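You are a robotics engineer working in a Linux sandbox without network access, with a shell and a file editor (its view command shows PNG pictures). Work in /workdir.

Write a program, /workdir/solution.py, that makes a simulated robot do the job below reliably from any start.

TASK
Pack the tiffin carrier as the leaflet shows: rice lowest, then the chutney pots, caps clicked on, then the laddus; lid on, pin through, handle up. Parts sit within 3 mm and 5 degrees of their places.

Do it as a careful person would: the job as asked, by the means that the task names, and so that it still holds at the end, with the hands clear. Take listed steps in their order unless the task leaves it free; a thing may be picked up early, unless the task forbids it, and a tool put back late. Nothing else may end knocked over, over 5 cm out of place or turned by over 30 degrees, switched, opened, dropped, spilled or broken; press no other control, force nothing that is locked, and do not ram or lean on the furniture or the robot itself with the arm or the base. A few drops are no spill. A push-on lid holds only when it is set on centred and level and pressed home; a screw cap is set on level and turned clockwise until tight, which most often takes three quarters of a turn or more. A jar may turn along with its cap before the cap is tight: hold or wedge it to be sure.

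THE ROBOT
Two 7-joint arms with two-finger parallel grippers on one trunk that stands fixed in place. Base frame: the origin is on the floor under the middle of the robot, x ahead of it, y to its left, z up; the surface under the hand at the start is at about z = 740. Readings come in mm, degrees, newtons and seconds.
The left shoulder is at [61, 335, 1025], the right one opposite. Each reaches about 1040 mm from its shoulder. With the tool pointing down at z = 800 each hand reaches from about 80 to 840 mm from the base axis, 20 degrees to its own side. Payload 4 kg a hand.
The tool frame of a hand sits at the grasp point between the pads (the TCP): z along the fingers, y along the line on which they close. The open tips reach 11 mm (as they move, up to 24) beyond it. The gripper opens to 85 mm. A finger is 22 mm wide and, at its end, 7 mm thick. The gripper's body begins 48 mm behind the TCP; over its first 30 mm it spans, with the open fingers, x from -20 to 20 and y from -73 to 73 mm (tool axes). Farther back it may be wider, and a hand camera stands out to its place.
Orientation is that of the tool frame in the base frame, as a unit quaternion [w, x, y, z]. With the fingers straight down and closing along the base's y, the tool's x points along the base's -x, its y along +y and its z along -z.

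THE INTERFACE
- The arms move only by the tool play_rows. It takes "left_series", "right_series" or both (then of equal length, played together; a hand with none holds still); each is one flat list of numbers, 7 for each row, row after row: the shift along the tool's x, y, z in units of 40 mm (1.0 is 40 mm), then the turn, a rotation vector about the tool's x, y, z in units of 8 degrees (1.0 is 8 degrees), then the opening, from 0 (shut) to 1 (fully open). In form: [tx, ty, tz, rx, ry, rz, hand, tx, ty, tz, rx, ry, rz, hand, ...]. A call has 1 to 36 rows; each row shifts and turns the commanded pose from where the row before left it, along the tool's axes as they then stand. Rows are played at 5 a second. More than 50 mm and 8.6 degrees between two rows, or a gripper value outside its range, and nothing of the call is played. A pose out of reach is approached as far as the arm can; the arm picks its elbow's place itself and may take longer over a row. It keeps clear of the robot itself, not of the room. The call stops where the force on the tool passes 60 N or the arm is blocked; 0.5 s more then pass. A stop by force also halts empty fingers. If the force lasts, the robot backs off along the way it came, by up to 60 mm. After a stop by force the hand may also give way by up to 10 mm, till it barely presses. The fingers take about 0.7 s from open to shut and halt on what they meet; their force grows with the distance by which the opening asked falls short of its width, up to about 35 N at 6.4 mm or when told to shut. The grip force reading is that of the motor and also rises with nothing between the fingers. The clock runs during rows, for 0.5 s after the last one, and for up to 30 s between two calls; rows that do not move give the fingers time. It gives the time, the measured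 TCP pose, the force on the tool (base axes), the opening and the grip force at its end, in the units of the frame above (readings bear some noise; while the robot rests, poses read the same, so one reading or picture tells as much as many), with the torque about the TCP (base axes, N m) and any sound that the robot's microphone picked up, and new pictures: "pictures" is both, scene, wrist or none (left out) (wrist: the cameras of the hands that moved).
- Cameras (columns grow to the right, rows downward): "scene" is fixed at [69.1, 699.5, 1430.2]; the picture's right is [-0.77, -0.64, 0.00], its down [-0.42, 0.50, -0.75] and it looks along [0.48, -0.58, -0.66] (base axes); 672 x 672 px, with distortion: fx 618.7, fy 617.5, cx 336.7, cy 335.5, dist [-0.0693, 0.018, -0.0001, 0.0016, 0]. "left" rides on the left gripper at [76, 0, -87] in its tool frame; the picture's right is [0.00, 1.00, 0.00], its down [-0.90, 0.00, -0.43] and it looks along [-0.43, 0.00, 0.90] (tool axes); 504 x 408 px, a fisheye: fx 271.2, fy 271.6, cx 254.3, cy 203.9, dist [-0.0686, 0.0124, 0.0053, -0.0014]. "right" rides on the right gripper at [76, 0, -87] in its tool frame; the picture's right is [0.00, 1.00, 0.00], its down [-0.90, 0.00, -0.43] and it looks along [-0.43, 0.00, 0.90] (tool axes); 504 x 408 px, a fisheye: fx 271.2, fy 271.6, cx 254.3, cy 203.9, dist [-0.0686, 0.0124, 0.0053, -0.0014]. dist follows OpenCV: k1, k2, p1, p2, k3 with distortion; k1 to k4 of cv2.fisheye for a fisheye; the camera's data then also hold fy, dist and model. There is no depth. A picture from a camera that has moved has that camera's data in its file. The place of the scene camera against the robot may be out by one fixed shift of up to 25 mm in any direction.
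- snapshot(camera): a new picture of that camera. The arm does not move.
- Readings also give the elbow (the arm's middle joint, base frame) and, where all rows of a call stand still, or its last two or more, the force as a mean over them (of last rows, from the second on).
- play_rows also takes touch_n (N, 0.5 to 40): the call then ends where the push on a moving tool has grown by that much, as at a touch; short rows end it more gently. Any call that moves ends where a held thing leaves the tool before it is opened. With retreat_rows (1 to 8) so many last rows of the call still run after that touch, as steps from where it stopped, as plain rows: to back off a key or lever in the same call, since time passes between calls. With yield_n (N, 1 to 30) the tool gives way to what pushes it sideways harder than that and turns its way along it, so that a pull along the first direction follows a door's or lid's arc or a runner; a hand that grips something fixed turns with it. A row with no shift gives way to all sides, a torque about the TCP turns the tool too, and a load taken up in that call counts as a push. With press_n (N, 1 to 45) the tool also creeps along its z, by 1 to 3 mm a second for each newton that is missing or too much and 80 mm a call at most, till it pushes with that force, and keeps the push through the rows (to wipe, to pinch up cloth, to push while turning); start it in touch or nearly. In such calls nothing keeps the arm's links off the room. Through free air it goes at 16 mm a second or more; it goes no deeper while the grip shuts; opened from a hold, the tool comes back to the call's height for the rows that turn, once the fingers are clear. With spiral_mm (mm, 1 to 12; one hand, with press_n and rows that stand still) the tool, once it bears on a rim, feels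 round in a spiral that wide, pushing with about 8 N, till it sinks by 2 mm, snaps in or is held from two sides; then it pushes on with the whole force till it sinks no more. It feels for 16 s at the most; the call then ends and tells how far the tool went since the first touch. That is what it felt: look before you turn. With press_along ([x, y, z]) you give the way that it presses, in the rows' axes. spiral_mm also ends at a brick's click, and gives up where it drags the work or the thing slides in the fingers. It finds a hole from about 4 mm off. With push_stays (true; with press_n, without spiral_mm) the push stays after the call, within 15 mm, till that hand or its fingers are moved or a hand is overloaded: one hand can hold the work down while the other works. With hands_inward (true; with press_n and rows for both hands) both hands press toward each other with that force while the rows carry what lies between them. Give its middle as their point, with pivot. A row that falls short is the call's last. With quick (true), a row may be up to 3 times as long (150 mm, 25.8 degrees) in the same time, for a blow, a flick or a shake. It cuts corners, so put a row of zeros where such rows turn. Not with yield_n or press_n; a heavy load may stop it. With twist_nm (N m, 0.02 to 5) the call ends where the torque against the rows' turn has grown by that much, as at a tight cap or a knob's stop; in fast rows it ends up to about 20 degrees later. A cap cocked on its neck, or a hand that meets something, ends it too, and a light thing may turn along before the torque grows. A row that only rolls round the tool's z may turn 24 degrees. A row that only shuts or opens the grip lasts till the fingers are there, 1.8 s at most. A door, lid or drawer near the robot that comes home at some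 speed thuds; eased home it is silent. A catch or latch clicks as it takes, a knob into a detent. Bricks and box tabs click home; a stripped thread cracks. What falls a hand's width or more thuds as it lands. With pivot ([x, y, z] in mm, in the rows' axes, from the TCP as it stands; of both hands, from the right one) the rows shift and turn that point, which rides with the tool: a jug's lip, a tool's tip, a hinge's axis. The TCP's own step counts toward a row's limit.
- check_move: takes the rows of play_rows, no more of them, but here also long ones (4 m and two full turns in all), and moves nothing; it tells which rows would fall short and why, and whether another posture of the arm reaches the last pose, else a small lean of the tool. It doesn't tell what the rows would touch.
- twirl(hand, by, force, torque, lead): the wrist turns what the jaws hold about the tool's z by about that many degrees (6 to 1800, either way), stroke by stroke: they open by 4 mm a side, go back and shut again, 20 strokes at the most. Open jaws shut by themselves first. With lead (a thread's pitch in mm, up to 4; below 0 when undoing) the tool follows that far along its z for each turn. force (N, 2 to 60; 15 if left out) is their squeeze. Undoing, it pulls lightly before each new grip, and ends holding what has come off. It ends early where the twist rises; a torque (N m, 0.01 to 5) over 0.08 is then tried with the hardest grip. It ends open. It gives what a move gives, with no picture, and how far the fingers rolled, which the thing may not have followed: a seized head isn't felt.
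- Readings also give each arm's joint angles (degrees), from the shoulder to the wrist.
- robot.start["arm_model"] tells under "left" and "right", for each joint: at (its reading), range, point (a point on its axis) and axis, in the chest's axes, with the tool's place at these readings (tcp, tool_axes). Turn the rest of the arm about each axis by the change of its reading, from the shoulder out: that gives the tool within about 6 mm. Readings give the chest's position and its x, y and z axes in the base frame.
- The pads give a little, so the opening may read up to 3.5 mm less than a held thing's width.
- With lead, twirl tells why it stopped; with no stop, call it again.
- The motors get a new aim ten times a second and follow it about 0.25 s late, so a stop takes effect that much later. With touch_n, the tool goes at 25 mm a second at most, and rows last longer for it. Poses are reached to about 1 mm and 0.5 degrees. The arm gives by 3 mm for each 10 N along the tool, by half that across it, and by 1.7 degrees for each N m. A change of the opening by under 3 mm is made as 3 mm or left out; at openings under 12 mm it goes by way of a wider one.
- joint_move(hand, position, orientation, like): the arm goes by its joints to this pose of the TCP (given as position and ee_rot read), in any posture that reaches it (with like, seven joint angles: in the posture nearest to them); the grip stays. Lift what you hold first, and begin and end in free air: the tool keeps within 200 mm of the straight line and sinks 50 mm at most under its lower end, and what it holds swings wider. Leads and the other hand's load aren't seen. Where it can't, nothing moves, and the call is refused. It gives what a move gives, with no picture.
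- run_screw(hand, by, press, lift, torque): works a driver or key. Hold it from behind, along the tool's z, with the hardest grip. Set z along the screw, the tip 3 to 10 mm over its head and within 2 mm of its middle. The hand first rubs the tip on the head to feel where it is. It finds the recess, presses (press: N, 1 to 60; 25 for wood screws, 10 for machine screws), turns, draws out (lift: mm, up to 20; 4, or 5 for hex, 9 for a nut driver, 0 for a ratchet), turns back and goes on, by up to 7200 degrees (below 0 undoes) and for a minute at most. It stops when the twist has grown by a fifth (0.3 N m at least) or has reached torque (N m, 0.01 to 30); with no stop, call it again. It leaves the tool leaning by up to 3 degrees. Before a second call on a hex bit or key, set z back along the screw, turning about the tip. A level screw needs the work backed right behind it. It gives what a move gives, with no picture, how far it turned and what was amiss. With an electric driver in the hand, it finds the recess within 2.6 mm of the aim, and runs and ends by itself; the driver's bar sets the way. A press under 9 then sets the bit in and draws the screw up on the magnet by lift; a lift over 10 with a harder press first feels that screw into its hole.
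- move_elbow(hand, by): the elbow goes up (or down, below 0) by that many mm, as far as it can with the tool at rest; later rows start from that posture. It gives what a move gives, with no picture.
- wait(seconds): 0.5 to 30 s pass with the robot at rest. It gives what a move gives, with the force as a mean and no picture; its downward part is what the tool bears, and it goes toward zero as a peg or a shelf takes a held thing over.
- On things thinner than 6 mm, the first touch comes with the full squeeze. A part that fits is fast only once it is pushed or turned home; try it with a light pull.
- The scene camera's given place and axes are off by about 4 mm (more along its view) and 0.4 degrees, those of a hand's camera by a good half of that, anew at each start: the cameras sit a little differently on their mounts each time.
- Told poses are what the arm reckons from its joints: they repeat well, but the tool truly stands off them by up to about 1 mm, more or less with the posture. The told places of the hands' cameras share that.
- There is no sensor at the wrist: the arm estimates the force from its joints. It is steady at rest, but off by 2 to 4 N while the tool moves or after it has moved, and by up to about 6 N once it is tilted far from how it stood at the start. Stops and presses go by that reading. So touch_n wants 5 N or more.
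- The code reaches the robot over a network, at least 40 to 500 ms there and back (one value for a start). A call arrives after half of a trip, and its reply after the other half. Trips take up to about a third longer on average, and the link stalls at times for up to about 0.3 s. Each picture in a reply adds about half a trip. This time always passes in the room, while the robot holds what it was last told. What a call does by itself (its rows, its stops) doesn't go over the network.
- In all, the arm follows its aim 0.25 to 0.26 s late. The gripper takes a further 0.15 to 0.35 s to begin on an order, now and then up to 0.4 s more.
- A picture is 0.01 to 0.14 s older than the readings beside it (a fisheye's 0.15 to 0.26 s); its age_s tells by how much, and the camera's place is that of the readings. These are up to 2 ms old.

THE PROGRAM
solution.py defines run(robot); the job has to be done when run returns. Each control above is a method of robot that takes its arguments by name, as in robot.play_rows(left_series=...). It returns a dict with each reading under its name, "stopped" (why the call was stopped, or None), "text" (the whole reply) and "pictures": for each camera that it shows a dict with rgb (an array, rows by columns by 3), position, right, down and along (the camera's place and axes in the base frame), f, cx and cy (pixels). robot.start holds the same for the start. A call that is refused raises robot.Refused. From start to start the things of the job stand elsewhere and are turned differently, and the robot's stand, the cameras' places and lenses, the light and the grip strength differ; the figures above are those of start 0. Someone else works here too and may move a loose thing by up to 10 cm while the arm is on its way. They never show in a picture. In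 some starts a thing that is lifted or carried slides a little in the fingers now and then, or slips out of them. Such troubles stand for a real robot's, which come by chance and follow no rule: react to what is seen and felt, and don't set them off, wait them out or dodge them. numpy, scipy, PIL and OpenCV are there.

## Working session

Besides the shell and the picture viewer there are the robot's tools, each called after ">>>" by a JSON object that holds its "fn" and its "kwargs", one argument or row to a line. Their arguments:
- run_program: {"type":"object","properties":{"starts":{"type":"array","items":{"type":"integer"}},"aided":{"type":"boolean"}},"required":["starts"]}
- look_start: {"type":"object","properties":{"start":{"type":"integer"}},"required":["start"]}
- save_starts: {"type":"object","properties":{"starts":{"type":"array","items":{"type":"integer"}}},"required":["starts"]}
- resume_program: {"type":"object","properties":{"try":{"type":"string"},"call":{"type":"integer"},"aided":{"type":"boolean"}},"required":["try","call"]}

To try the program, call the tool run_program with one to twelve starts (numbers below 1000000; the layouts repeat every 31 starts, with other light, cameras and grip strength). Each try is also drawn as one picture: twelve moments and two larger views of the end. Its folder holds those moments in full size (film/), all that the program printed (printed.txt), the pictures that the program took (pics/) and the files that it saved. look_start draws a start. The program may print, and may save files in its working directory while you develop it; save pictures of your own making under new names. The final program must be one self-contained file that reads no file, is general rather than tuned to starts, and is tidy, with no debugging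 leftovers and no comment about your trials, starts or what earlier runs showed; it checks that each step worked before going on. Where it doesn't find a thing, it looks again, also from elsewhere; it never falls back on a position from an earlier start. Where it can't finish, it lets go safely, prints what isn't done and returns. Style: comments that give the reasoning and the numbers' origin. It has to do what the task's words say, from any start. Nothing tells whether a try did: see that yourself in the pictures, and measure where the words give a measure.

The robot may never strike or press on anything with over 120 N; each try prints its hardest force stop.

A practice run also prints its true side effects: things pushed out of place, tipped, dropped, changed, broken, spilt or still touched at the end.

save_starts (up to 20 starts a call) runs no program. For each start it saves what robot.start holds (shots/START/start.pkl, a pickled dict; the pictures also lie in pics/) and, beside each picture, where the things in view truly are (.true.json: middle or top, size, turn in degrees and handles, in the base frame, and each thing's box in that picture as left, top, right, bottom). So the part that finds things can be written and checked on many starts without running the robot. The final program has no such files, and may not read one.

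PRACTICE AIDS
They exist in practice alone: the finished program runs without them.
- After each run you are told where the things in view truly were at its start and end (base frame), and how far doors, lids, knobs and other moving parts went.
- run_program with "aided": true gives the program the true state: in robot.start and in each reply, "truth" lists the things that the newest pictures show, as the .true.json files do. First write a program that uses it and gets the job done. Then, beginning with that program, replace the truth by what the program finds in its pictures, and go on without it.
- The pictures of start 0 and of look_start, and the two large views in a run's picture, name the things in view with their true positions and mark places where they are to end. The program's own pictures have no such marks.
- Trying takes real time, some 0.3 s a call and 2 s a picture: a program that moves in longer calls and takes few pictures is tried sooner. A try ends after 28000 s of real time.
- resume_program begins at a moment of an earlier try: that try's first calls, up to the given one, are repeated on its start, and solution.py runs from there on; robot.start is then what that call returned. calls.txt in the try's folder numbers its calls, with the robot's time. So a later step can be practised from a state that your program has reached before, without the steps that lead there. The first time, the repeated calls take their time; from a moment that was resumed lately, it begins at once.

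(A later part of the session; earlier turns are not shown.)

```bash
cd /workdir/dev; wc -l s*.py dbg.py; cat mk2.sh
```

```text
   206 s1.py
   163 s1_old.py
   220 s2.py
   139 s2_old.py
   266 s3.py
   143 s3_old.py
   379 s4.py
   320 s5.py
   604 s6.py
   413 s6_024.py
   506 s6_025.py
    13 show.py
    45 sim.py
  1843 sol_025.py
    12 st1.py
    18 st2.py
    98 dbg.py
  5388 total
#!/bin/bash
cd /workdir/dev; cat "$@" > /workdir/solution.py
```

```bash
cd /workdir/dev; cat s1.py s2.py
```

```text
"""Packs the tiffin carrier in the leaflet's order.

Lengths are in mm, angles in degrees. "Frame axes" have their origin on the
table under the middle of the carrier's frame, x through the two uprights and
y towards the side on which the handle lies folded.
"""
from collections import Counter, namedtuple
from contextlib import suppress
from functools import cached_property, lru_cache, partial
from itertools import chain, combinations, islice, product

import cv2
import numpy as np
from scipy.optimize import least_squares
from scipy.spatial.distance import cdist
from scipy.spatial.transform import Rotation

TABLE = 740.0
X, Y, Z = np.eye(3)


class Trouble(Exception):
    """A step could not be done."""


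class Slip(Trouble):
    """A held thing has left the fingers."""


class OutOfReach(Trouble):
    """The arm has gone as far as it can, which is short of its goal."""


# ---------------------------------------------------------------- geometry

def unit(v):
    v = np.asarray(v, float)
    return v / (np.linalg.norm(v, axis=-1, keepdims=True) + 1e-12)


def turn(axis, degrees):
    return cv2.Rodrigues(np.radians(degrees) * np.asarray(axis, float))[0]


def turn_vector(matrix):
    return np.degrees(Rotation.from_matrix(matrix).as_rotvec())


def angle_between(a, b):
    return float(np.degrees(np.arccos(np.clip(np.dot(a, b), -1, 1))))


def heading(v):
    return float(np.degrees(np.arctan2(v[1], v[0])))


def polar(radius, degrees, z=0.0):
    a = np.radians(degrees)
    return np.stack(np.broadcast_arrays(radius * np.cos(a), radius * np.sin(a), z), -1).astype(float)


def wrap(degrees):
    return (degrees + 180.0) % 360.0 - 180.0


def flat(v):
    return np.asarray(v, float) * (1, 1, 0)


def apart(a, b):
    """Distance as seen from above."""
    return float(np.hypot(a[0] - b[0], a[1] - b[1]))


def at_height(p, z):
    return np.array([p[0], p[1], z], float)


class Pose:
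    """A place p and axes R (columns)."""

    def __init__(self, p, R=np.eye(3)):
        self.p, self.R = np.array(p, float), np.array(R, float)

    @property
    def yaw(self):
        return heading(self.R[:, 0])

    def out(self, local):
        return np.asarray(local, float) @ self.R.T + self.p

    def into(self, points):
        return (np.asarray(points, float) - self.p) @ self.R

    def __matmul__(self, other):
        return Pose(self.out(other.p), self.R @ other.R)

    def inverse(self):
        return Pose(-self.p @ self.R, self.R.T)

    def moved(self, shift):
        return Pose(self.p + shift, self.R)

    def lifted_to(self, z):
        return Pose(at_height(self.p, z), self.R)


def difference(a, b):
    """How far two poses differ, in mm or degrees, whichever is more."""
    return max(np.linalg.norm(a.p - b.p), np.linalg.norm(turn_vector(a.R.T @ b.R)))


def standing(p, yaw=0.0):
    return Pose(p, turn(Z, yaw))


DOWN = np.diag([-1.0, 1.0, -1.0])  # the tool pointing down, its camera on the -x side


def pointing_down(yaw, lean=0.0):
    """Tool axes with the camera on the side opposite to `yaw`.

    A positive lean tips the fingers about their closing line towards `yaw`,
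    so the pads stay upright and the wrist goes over to the camera's side.
    """
    return turn(Z, yaw) @ turn(Y, -lean) @ DOWN


def yaw_and_tilt(R):
    """Splits tool axes into turn(Z, yaw) @ turn(tilt) @ DOWN, with a level tilt vector."""
    tilt = unit((R[1, 2], -R[0, 2], 0)) * angle_between(R[:, 2], -Z)
    yaw = heading(-(turn(tilt, -1) @ R)[:, 0])
    return yaw, turn(Z, -yaw) @ tilt


# ------------------------------------------------------------ hand's shape

def tip_reach(width):
    """How far the finger tips stand beyond the TCP: 11 mm open, 24 mm shut.

    Each finger swings on a 57 mm link, which is upright at an opening of 10 mm.
    """
    return -32.6 + np.sqrt(57.15 ** 2 - (width / 2 - 5.1) ** 2)


def tips_at(point, R, width):
    """The tool's pose that has the middle of the finger tips at the point."""
    return Pose(point - R[:, 2] * tip_reach(width), R)


@lru_cache(None)
def hand_blocks(width):
    """The hand as blocks in tool axes, each its middle and three half edges.

    The sizes were measured in pictures of one hand taken by the other.
    """
    w, tip = width / 2, tip_reach(width)
    boxes = [((0, w + 3.5, tip - 18.75), (11, 3.5, 18.75)),  # pad
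             ((0, w + 9.5, tip - 21), (8, 2.5, 17)),         # its backing
             ((0, 0, -62), (19, 32, 14)),                    # palm
             ((0, 0, -86), (19, 42, 14)),
             ((-44, 0, -103), (12, 17, 19)),                 # block opposite the camera
             ((83, 0, -99), (18, 16, 17)),                   # camera
             ((56, 0, -153), (20, 46, 13))]                  # housing above it
    blocks = [np.vstack([middle, np.diag(half)]) for middle, half in boxes]
    joint, knuckle = np.array([0, w + 7.6, tip - 43.7]), np.array([0, w + 26, tip - 51])
    crank = np.array([0, np.interp(width, (0, 17, 47, 85), (52.5, 56, 61, 64.5)),
                      np.interp(width, (0, 17, 47, 85), (-61, -65, -74, -86))])
    for a, b, half in (((0, 12.7, -80), joint, 19.5), (joint, knuckle, 13.5), (knuckle, crank, 13.5)):
        along = unit(b - a)  # the finger's links are 13 mm thick
        blocks.append(np.array([(a + b) / 2, half * X, (b - a) / 2 + 4 * along, 6.5 * np.cross(X, along)]))
    return blocks + [b * (1, -1, 1) for b in blocks if b[0, 1] > 0]


@lru_cache(None)
def hand_balls(width):
    """The hand as rows of x, y, z and a radius: its blocks' surfaces, and the wrist."""
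    balls = [(0, 0, -z, 39) for z in range(135, 290, 25)]
    for block in hand_blocks(width):
        steps = [np.linspace(-1, 1, 2 + int(np.linalg.norm(half) / 6)) for half in block[1:]]
        balls += [(*(block[0] + np.dot(s, block[1:])), 0) for s in product(*steps) if np.abs(s).max() == 1]
    return np.array(balls)


def placed(pose, balls):
    return np.column_stack([pose.out(balls[:, :3]), balls[:, 3]])


def clearance(balls, obstacles):
    """The least gap, up to 20, between balls and obstacles.

    An obstacle is made of upright posts: rows of x, y, the top's height and a radius.
    """
    least, low = 20.0, balls[:, 2] - balls[:, 3]
    for posts in obstacles:
        middle = posts[:, :2].mean(0)
        extent = (np.linalg.norm(posts[:, :2] - middle, axis=1) + posts[:, 3]).max() + least
        near = balls[(low < posts[:, 2].max() + least)
                     & (np.linalg.norm(balls[:, :2] - middle, axis=1) - balls[:, 3] < extent)]
        if len(near):
            side, over = cdist(near[:, :2], posts[:, :2]) - posts[:, 3], near[:, 2:3] - posts[:, 2]
            gaps = np.where((side > 0) & (over > 0), np.sqrt(side * side + over * over), np.maximum(side, over))
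            least = min(least, (gaps - near[:, 3:]).min())
    return float(least)


# -------------------------------------------------------------------- arms

UPPER_ARM, FOREARM, WRIST_TO_TCP = 420.8, 314.3, 309.2  # from the arm model's joint points
ROW_MM, ROW_DEGREES, FULL_OPENING = 40.0, 8.0, 85.0     # units of play_rows
CRUISE = TABLE + 280  # here a held tier, 53 mm under the TCP, passes 20 mm over the frame


class Arm:
    """One arm, moved along straight legs with its elbow up."""

    def __init__(self, rig, name):
        self.rig, self.name = rig, name
        self.side = 1 if name == "left" else -1
        chest = np.array(rig.reading["chest position"], float)
        first, second = rig.reading["arm_model"][name]["point"][:2]
        self.shoulder = chest + at_height(first, second[2])
        self.opening = FULL_OPENING  # as commanded
        self.cruise = CRUISE         # the height at which it crosses the table
        self.pivot = np.zeros(3)     # the point, in tool axes, that keeps to straight lines
        self.mount, self.mount_error = None, np.zeros(6)
        self.parking = self.station(40 * self.side, 400, 1130, -90 * self.side)

    def read(self, what):
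        return self.rig.reading[f"{self.name}_{what}"]

    @property
    def pose(self):
        w, x, y, z = self.read("ee_rot")
        return Pose(self.read("position"), Rotation.from_quat([x, y, z, w]).as_matrix())

    @property
    def width(self):
        return float(self.read("grip_width"))

    def station(self, bearing, far, z, roll=0.0, lean=0.0):
        """A pose as seen from the shoulder; at a roll of 0 the camera is on the far side."""
        return Pose(at_height(self.shoulder + polar(far, bearing), z), pointing_down(bearing + 180 + roll, lean))

    def posture(self, pose):
        """The elbow-up posture for a pose."""
        to_wrist = pose.p - WRIST_TO_TCP * pose.R[:, 2] - self.shoulder
        far = np.linalg.norm(to_wrist)
        d = min(max(far, 150), UPPER_ARM + FOREARM - 1)
        pitch = np.arccos(to_wrist[2] / far) - np.arccos((UPPER_ARM ** 2 + d * d - FOREARM ** 2) / (2 * UPPER_ARM * d))
        upper = unit(flat(to_wrist)) * np.sin(pitch) + Z * np.cos(pitch)
        fore = unit(to_wrist * d / far - UPPER_ARM * upper)
        return dict(far=far, bearing=heading(to_wrist), pitch=np.degrees(pitch), fore=fore,
                    elbow=angle_between(upper, fore), wrist=angle_between(fore, pose.R[:, 2]),
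                    roll=-heading(fore @ pose.R))

    def reach(self, pose):
        """Margin, roughly in degrees, to a straight elbow and to the end of joint 6."""
        q = self.posture(pose)
        return min((722 - q["far"]) / 2, 110 - q["wrist"])

    def ease(self, pose):
        """Margin to all limits of the arm; a pose can be used from 0 up."""
        q = self.posture(pose)
        return min(self.reach(pose), (q["far"] - 300) / 2, q["wrist"] - 18,
                   156 - abs(q["roll"]), 80 - abs(self.side * q["bearing"] - 20))

    def drawn_in(self, pose):
        """The pose, drawn towards the shoulder as far as the arm's reach asks."""
        inward = unit(flat(self.shoulder - pose.p))
        for _ in range(12):
            margin = self.reach(pose)
            if margin > -0.2:
                break
            pose = pose.moved(inward * (0.5 - 2.2 * margin))
        return pose

    def balls(self, pose, width):
        """Hand, wrist joint and forearm at a pose, for `clearance`."""
        wrist = pose.p - WRIST_TO_TCP * pose.R[:, 2]
        forearm = wrist - np.outer((0, 50, 100, 150), self.posture(pose)["fore"])
        return np.vstack([placed(pose, hand_balls(round(width))), np.column_stack([forearm, np.full(4, 55)])])

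    def wound(self, pose):
        """The pose's yaw and tilt, the yaw counted so that joint 7 needn't cross its stop.

        The stop lies where the camera points back along the forearm.
        """
        q, (yaw, tilt) = self.posture(pose), yaw_and_tilt(pose.R)
        near = q["bearing"] + 180 - q["roll"]
        return np.array([near + wrap(yaw - near), *tilt])

    def legs(self, stops, step):
        """Poses through the stops, one for a row, with a gentle start and end of each leg.

        The tilt turns along with the yaw, which keeps a load level. Short
        steps turn slowly too: the wrist lags, and would cut a fast swing by 4 mm.
        """
        poses = []
        for a, b in zip(stops, stops[1:]):
            first, change = self.wound(a), self.wound(b) - self.wound(a)
            if abs(wrap(change[0])) < 10:
                change[0] = wrap(change[0])
            start, way = a.out(self.pivot), b.out(self.pivot) - a.out(self.pivot)
            count = int(np.ceil(max(np.linalg.norm(way) / step, np.linalg.norm(change) / min(step / 2, 7.5), 1e-6)))
            for share in np.cumsum([0.5] + [1.0] * (count - 1) + [0.5]) / count:
                yaw, *tilt = first + share * change
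                R = turn(Z, yaw) @ turn(tilt, 1) @ DOWN
                poses.append(Pose(start + share * way - R @ self.pivot, R))
        return poses

    def ascent(self, pose, slant=False, top=0.0):
        """Poses from this one up to a height, upright or slanting with the tool, drawn in to stay in reach."""
        back = slant * flat(pose.R[:, 2]) / pose.R[2, 2]
        rise = max((top or self.cruise) - pose.p[2], 0)
        heights = [h for h in (5, 15, *range(35, 300, 25)) if h < rise - 4] + [rise]
        return [pose] + [self.drawn_in(pose.moved(h * Z + max(h - 15, 0) * back)) for h in heights]

    def crossing(self, start, goal):
        return [self.drawn_in(p) for p in self.legs([start, goal], 36)[:-1]] + [goal]

    def play(self, poses, opening=None, still=0, **options):
        """Plays the poses, one a row. Returns whether that ended at a touch.

        Rows are counted from the measured pose, which takes out the arm's sag.
        """
        if opening is not None:
            self.opening = float(np.clip(opening, 0, FULL_OPENING))
        poses = list(poses)
        poses += [poses[-1] if poses else self.pose] * still
        while poses:
            here, series = self.pose, []
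            while poses and len(series) < 36 * 7:
                step = here.inverse() @ poses[0]
                row = np.concatenate([step.p / ROW_MM, turn_vector(step.R) / ROW_DEGREES])
                length = max(np.linalg.norm(row[:3]) / 1.2, np.linalg.norm(row[3:]) / 1.05)
                if length > 1:  # more than a row may take
                    row /= np.ceil(length)
                    here = here @ Pose(row[:3] * ROW_MM, turn(row[3:], ROW_DEGREES))
                else:
                    here = poses.pop(0)
                series += [*map(float, row), self.opening / FULL_OPENING]
            reply = self.rig.call("play_rows", **{f"{self.name}_series": series}, **options)
            if reply["stopped"] and "touch_n" in options and "as was asked" in reply["stopped"]:
                return True
            if reply["stopped"]:
                kind = Slip if "left the tool" in reply["stopped"] else Trouble
                raise kind(f"the {self.name} arm was {reply['stopped'].split(';')[0]}")
            if "out of reach" in reply["text"] and difference(self.pose, here) > 3:
                raise OutOfReach(f"the {self.name} arm can't reach its goal")
        return False

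    def move(self, *stops, step=40.0, **options):
        return self.play(self.legs([self.pose, *stops], step), **options)

    def feel(self, goal, step):
        """Moves until something is met, and returns whether it was.

        The force reading wanders by up to 4 N, so a touch must come twice at one place.
        """
        last = None
        while self.move(goal, step=step, touch_n=6, still=2):
            if last is not None and np.linalg.norm(self.pose.p - last) < 2:
                return True
            last = self.pose.p
        return False

    def travel(self, *stops, top=0.0, **options):
        """Rises, crosses to the first stop and goes on through the others.

        Two still rows end it, as a picture is up to 0.26 s older than its readings.
        """
        up = self.ascent(self.pose, top=top)
        self.play(up[1:] + self.crossing(up[-1], stops[0]) + list(stops[1:]), still=2, **options)
        # The arm spreads each roll over its joints, which swings the elbow aside; joint 3 shows how far.
        _, pitch, swing = self.read("joint angles")[:3]
        if abs(swing) > 25 and pitch > 10:
            self.rig.call("move_elbow", hand=self.name, by=150)

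    def grip(self, opening):
        """Sets the opening. A thing that is lost as the fingers close still lies between them, so they go on."""
        for _ in range(3):
            with suppress(Slip):
                self.play([], opening, still=3)
                break

    def park(self):
        """Rises from any posture and goes by the joints into the elbow-up one, beside the work."""
        up = self.ascent(self.pose, top=self.cruise + 40)
        near = at_height(self.shoulder + 400 * unit(flat(up[-1].p - self.shoulder)), 1110)
        with suppress(OutOfReach):  # in another posture the arm reaches less far, but it still rises
            self.play(up[1:] + self.legs([up[-1], Pose(near, pointing_down(yaw_and_tilt(up[-1].R)[0]))], 40))
        q = self.posture(self.parking)
        like = [-self.side * q["bearing"], q["pitch"], 0, q["elbow"], 0, q["wrist"], self.side * q["roll"]]
        x, y, z, w = Rotation.from_matrix(self.parking.R).as_quat()
        self.rig.call("joint_move", hand=self.name, position=[float(v) for v in self.parking.p],
                      orientation=[float(v) for v in (w, x, y, z)], like=[float(v) for v in like])

    def viewpoint(self, point, R, z=0.0):
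        """The pose that has the camera above the point, as far as the arm reaches."""
        return self.drawn_in(Pose(at_height(point - R @ self.mount, z or self.cruise), R))

    def look(self):
        picture = self.rig.call("snapshot", camera=self.name)["pictures"][self.name]
        if self.mount is None:
            self.mount = self.pose.into(picture["position"])
        return View(picture, self.pose, self.width, self.mount, self.mount_error)


class Rig:
    """The robot and its latest readings."""

    def __init__(self, robot):
        self.robot, self.reading = robot, dict(robot.start)
        self.left, self.right = Arm(self, "left"), Arm(self, "right")
        self.arms = (self.right, self.left)

    def call(self, control, **arguments):
        try:
            reply = getattr(self.robot, control)(**arguments)
        except self.robot.Refused as refusal:
            raise Trouble(f"{control} was refused: {refusal}") from None
        self.reading.update(reply)
        return reply
```

```bash
cd /workdir/dev; cat s3.py
```

```text
# ----------------------------------------------------------------- cameras

# Colours as log(R/G) and log(B/G), less those of the table's green; measured on the things.
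COLOURS = dict(table=(0, 0), grey=(0.29, 0.11), blue=(-0.4, 0.6), green=(-0.13, -0.6), rice=(0.4, -0.63),
               orange=(0.8, -1.2), red=(1.2, -0.2), wood=(0.68, -0.3))


class View:
    """A picture from a hand's fisheye camera, with the tool's pose and opening."""

    def __init__(self, picture, tool, width, mount, mount_error):
        self.rgb, self.tool, self.width = np.asarray(picture["rgb"]), tool, width
        u, _, vt = np.linalg.svd(np.array([picture[k] for k in ("right", "down", "along")], float).T)
        # The camera's place is counted from the tool's, so that what is seen fits the arm's readings.
        self.told = Pose(tool.out(mount), u @ vt)
        self.focal = np.array([picture["f"], picture["fy"]], float)
        self.centre = np.array([picture["cx"], picture["cy"]], float)
        self.k = np.array(picture["dist"], float)
        self.edge_maps = {}
        self.correct(mount_error)

    def correct(self, error):
        """Puts the camera off its told pose by a shift and a turn in its own axes."""
        self.camera = self.told @ Pose(error[:3], turn(error[3:], 1))

    def lens(self, t2):
        k = self.k
        return 1 + t2 * (k[0] + t2 * (k[1] + t2 * (k[2] + t2 * k[3])))

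    def project(self, points):
        q = self.camera.into(points)
        r = np.hypot(q[..., 0], q[..., 1]) + 1e-9
        t = np.minimum(np.arctan2(r, q[..., 2]), 1.5)
        return q[..., :2] * (t * self.lens(t * t) / r)[..., None] * self.focal + self.centre

    def hit(self, pixels, z):
        """Where the pixels' rays meet the level z."""
        d = (np.asarray(pixels, float) - self.centre) / self.focal
        t = bent = np.linalg.norm(d, axis=-1) + 1e-12
        for _ in range(8):
            t = bent / self.lens(t * t)
        rays = np.concatenate([d * (np.sin(t) / bent)[..., None], np.cos(t)[..., None]], -1) @ self.camera.R.T
        return self.camera.p + rays * ((z - self.camera.p[2]) / np.minimum(rays[..., 2], -1e-3))[..., None]

    def blank(self, mask, points):
        """Clears the mask where the convex body with these corners is seen."""
        cv2.fillConvexPoly(mask, cv2.convexHull(np.int32(np.round(self.project(points)))), 0)

    @cached_property
    def shown(self):
        """1 where the picture shows the room, 0 on the hand and outside the lens's circle."""
        rows, columns = self.rgb.shape[:2]
        v, u = np.mgrid[:rows, :columns]
        mask = np.float32(np.hypot(u - columns / 2, v - rows / 2) < 0.545 * columns)
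        mask[int(0.86 * rows):] = 0  # the palm
        mask[:2] = mask[:, :2] = mask[:, -2:] = 0
        corners = np.array(list(product((-1, 1), repeat=3)))
        for block in hand_blocks(round(self.width)):
            points = block[0] + corners @ block[1:]
            if points[:, 2].max() > -47:
                self.blank(mask, self.tool.out(points))
        return cv2.erode(mask, np.ones((3, 3)))

    def hide(self, points):
        """Leaves the convex body with these corners out of all that follows."""
        self.blank(self.shown, points)
        self.edge_maps.clear()

    @cached_property
    def tones(self):
        """Per pixel log(R/G), log(B/G) and log(G), less those of the table's green.

        Taking the table as the zero removes the light's and the camera's cast.
        """
        logs = np.log(cv2.GaussianBlur(self.rgb.astype(np.float32), (0, 0), 0.6) + 6)
        tones = np.dstack([logs[..., 0] - logs[..., 1], logs[..., 2] - logs[..., 1], logs[..., 1]])
        sample = tones[(self.shown > 0) & (tones[..., 2] > 3.3)][::5]
        zero = np.array([-0.33, -0.19, 4.3])  # the table under white light
        for radius in (0.2, 0.12, 0.08, 0.08):
            near = sample[np.hypot(*(sample[:, :2] - zero[:2]).T) < radius]
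            if len(near) > 200:
                zero = np.median(near, 0)
        return (tones - zero).astype(np.float32)

    @cached_property
    def shares(self):
        """For each colour, how surely (0 to 1) each pixel has it rather than another."""
        odds = {name: np.exp(-np.minimum(self.off(name) ** 2, 2) / 0.04) for name in COLOURS}
        total = sum(odds.values())
        return {name: value / total for name, value in odds.items()}

    def off(self, colour):
        u, v = COLOURS[colour]
        return np.hypot(self.tones[..., 0] - u, self.tones[..., 1] - v)

    def edges(self, colour, blur):
        """Per pixel the edge's strength (up to 1) and doubled direction, as a vector.

        Doubling makes dark-to-light and light-to-dark alike, as mirroring
        steel needs, and lets a pattern's edges cancel. With a colour, only
        the borders of that colour count.
        """
        if (colour, blur) not in self.edge_maps:
            if blur:
                field = cv2.GaussianBlur(self.edges(colour, 0), (0, 0), blur) * np.hypot(1, blur / 1.3)
            else:
                image = self.tones
                if colour:
                    tint = np.float32(COLOURS[colour])
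                    image = np.clip(image[..., :2] @ tint / (0.6 * tint @ tint), 0, 1) * 1.5
                dx, dy = (np.atleast_3d(cv2.Scharr(image, -1, *order, scale=1 / 32)) for order in ((1, 0), (0, 1)))
                field = np.dstack([(dx * dx - dy * dy).sum(2), 2 * (dx * dy).sum(2)])
                size = np.linalg.norm(field, axis=2) ** 0.5 + 1e-6
                field *= (self.shown / size / (size + 0.2))[..., None]  # the table's mottling stays under 0.05
            self.edge_maps[colour, blur] = np.float32(field)
        return self.edge_maps[colour, blur]

    def sample(self, image, points):
        return values(image, self.project(points))


def values(image, pixels):
    """The image's values at an array of pixels; 0 outside."""
    shape = pixels.shape[:-1]
    found = cv2.remap(image, np.float32(pixels).reshape(-1, shape[-1], 2), None, cv2.INTER_LINEAR)
    return found.reshape(shape + image.shape[2:])


def level_grid(low, high, step, z):
    """Points of a level rectangle, indexed [x, y]."""
    xs, ys = (np.arange(low[i], high[i] + step / 2, step) for i in (0, 1))
    return np.stack(np.broadcast_arrays(xs[:, None], ys[None, :], z), -1)


def vertex(before, at, after):
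    """Where the parabola through three samples peaks, from the middle one."""
    return np.clip(0.5 * (before - after) / np.minimum(before - 2 * at + after, -1e-9), -1, 1)


def calibrate(views):
    """Finds how a hand's camera sits off its told pose, and corrects the views.

    The table's mottling must lie at the same place from every side, so
    patches of it are matched between the views. Returns None if too few match.
    """
    step, half, reach = 1.25, 16, 9
    middle = np.mean([v.tool.p for v in views], 0)
    grid = level_grid(middle - 300, middle + 300, step, TABLE)
    maps = []
    for v in views:
        tones = v.sample(v.tones, grid)
        plain = (np.hypot(tones[..., 0], tones[..., 1]) < 0.17) & (v.sample(v.shown, grid) > 0.99)
        grain = cv2.GaussianBlur(tones[..., 2], (0, 0), 0.9) - cv2.GaussianBlur(tones[..., 2], (0, 0), 4)
        maps.append((grain, cv2.blur(np.float32(plain), (2 * half + 9,) * 2) > 0.99))
    pairs, wide = [], half + reach
    for a, b in combinations(range(len(views)), 2):
        spots, shifted = [], []
        for i, j in product(range(wide, len(grid) - wide - 1, half), repeat=2):
            if not (maps[a][1][i, j] and maps[b][1][i, j]):
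                continue
            fit = cv2.matchTemplate(maps[b][0][i - wide:i + wide + 1, j - wide:j + wide + 1],
                                    maps[a][0][i - half:i + half + 1, j - half:j + half + 1], cv2.TM_CCOEFF_NORMED)
            k, m = np.unravel_index(fit.argmax(), fit.shape)
            if fit[k, m] > 0.45 and 0 < k < 2 * reach and 0 < m < 2 * reach:
                shift = np.array([k + vertex(*fit[k - 1:k + 2, m]), m + vertex(*fit[k, m - 1:m + 2]), reach]) - reach
                spots.append(grid[i, j])
                shifted.append(grid[i, j] + step * shift)
        if len(spots) >= 8:
            pairs.append([(views[n], views[n].project(p)) for n, p in ((a, spots), (b, shifted))])
    if len(pairs) < 3:
        return None

    def misfit(x):
        for v in views:
            v.correct(x[:6])
        gaps = []
        for pair in pairs:
            # The arm's own errors make the table seem to slope a little: x[6:], in mm per m.
            ends = [v.hit(px, TABLE + (v.hit(px, TABLE) - middle)[:, :2] @ x[6:] / 1000) for v, px in pair]
            # Gaps count in proportion to the cameras' height, or a lower camera would always fit better.
            height = np.mean([v.camera.p[2] for v, _ in pair]) - TABLE
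            gaps.append((ends[0] - ends[1])[:, :2].ravel() * 350 / height * min(1, 5 / len(ends[0]) ** 0.5))
        # The mounts are out by some 2 mm and 0.25 degrees; that settles what the table leaves open.
        return np.concatenate([*gaps, x[:3] / 2, x[3:6] / 0.25, x[6:] / 1.5])

    fit = least_squares(misfit, np.zeros(8), loss="soft_l1", f_scale=0.4, bounds=(-8, 8))
    misfit(fit.x)
    return fit.x[:6]


# ---------------------------------------------------------------- outlines

def edge(points, tangents, rounding=0.0, wall=0.0):
    """An outline's rows: point, tangent, radius of the rounding about it, height of a wall under it."""
    return np.column_stack([points, tangents, np.full((len(points), 2), (rounding, wall))])


def ring(radius, z, count, **shape):
    around = np.arange(count) * 360 / count
    return edge(polar(radius, around, z), polar(1, around + 90), **shape)


def rod(points, radius):
    along = unit(np.gradient(points, axis=0))
    return np.vstack([edge(points, along, radius), edge(points, -along, radius)])


def contour(outline, pose, camera):
    """The outline's points as seen from the camera's place, and their tangents."""
    points, tangents = pose.out(outline[:, :3]), outline[:, 3:6] @ pose.R.T
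    rays = points - camera
    outward = unit(np.cross(rays, tangents))
    radius, wall = outline[:, 6:7], outline[:, 7:8]
    radius = radius / np.sqrt(np.maximum(1 - radius ** 2 / (rays ** 2).sum(1, keepdims=True), 0.1))
    return points + radius * outward - wall * pose.R[:, 2] * (outward @ pose.R[:, 2:] < 0), tangents


def evidence(outline, colour, pose, views, moves=np.zeros((1, 6)), grain=0.0):
    """The summed edge strength along the outline for each small move, and how many points are in view.

    A move is a shift and a turn about the pose's place; `grain` blurs by that many mm.
    """
    total, count = np.zeros(len(moves)), 0
    for v in views:
        points, tangents = contour(outline, pose, v.camera.p)
        pixels = v.project(points)
        seen = values(v.shown, pixels) > 0.99
        if not seen.any():
            continue
        points, (x, y) = points[seen], unit(v.project(points + tangents) - pixels)[seen].T
        blur = grain * v.focal[0] / np.linalg.norm(points.mean(0) - v.camera.p)
        moved = points + moves[:, None, :3] + np.cross(np.radians(moves[:, None, 3:]), points - pose.p)
        found = v.sample(v.edges(colour, int(2 ** np.round(np.log2(blur + 1e-6)))), moved)
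        total += found[..., 0] @ (y * y - x * x) - found[..., 1] @ (2 * x * y)
        count += len(points)
    return total, count


def fit_outline(outline, colour, pose, views, freedoms):
    """The pose that puts the outline on the pictures' edges, and their mean strength there.

    Each freedom is a move (see `evidence`) as large as may be needed. They
    are tried on ever finer grids; a small cost keeps what isn't seen as it was.
    """
    freedoms = np.array(freedoms, float)
    across = (41, 15, 9, 5, 5)[len(freedoms) - 1]
    grid = np.array(list(product(np.linspace(-1, 1, across), repeat=len(freedoms))))
    lever = np.radians(np.linalg.norm(outline[:, :3], axis=1).mean() / 2)
    reach = np.linalg.norm(freedoms * (1, 1, 1, lever, lever, lever), axis=1).max()
    span, gone = 1.0, np.zeros(len(freedoms))
    while span * reach > 0.25:
        step = 2 * span / (across - 1)
        total, _ = evidence(outline, colour, pose, views, span * grid @ freedoms, 0.5 * step * reach)
        best = span * grid[np.argmax(total - ((gone + span * grid) ** 2).sum(1))]
        move = best @ freedoms
        pose, gone, span = Pose(pose.p + move[:3], turn(move[3:], 1) @ pose.R), gone + best, 1.3 * step
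    total, count = evidence(outline, colour, pose, views)
    return pose, total[0] / max(count, len(outline) / 4)


def shifts(size, *axes):
    return [(*size * axis, 0, 0, 0) for axis in axes]


def turns(size, *axes):
    return [(0, 0, 0, *size * axis) for axis in axes]
```

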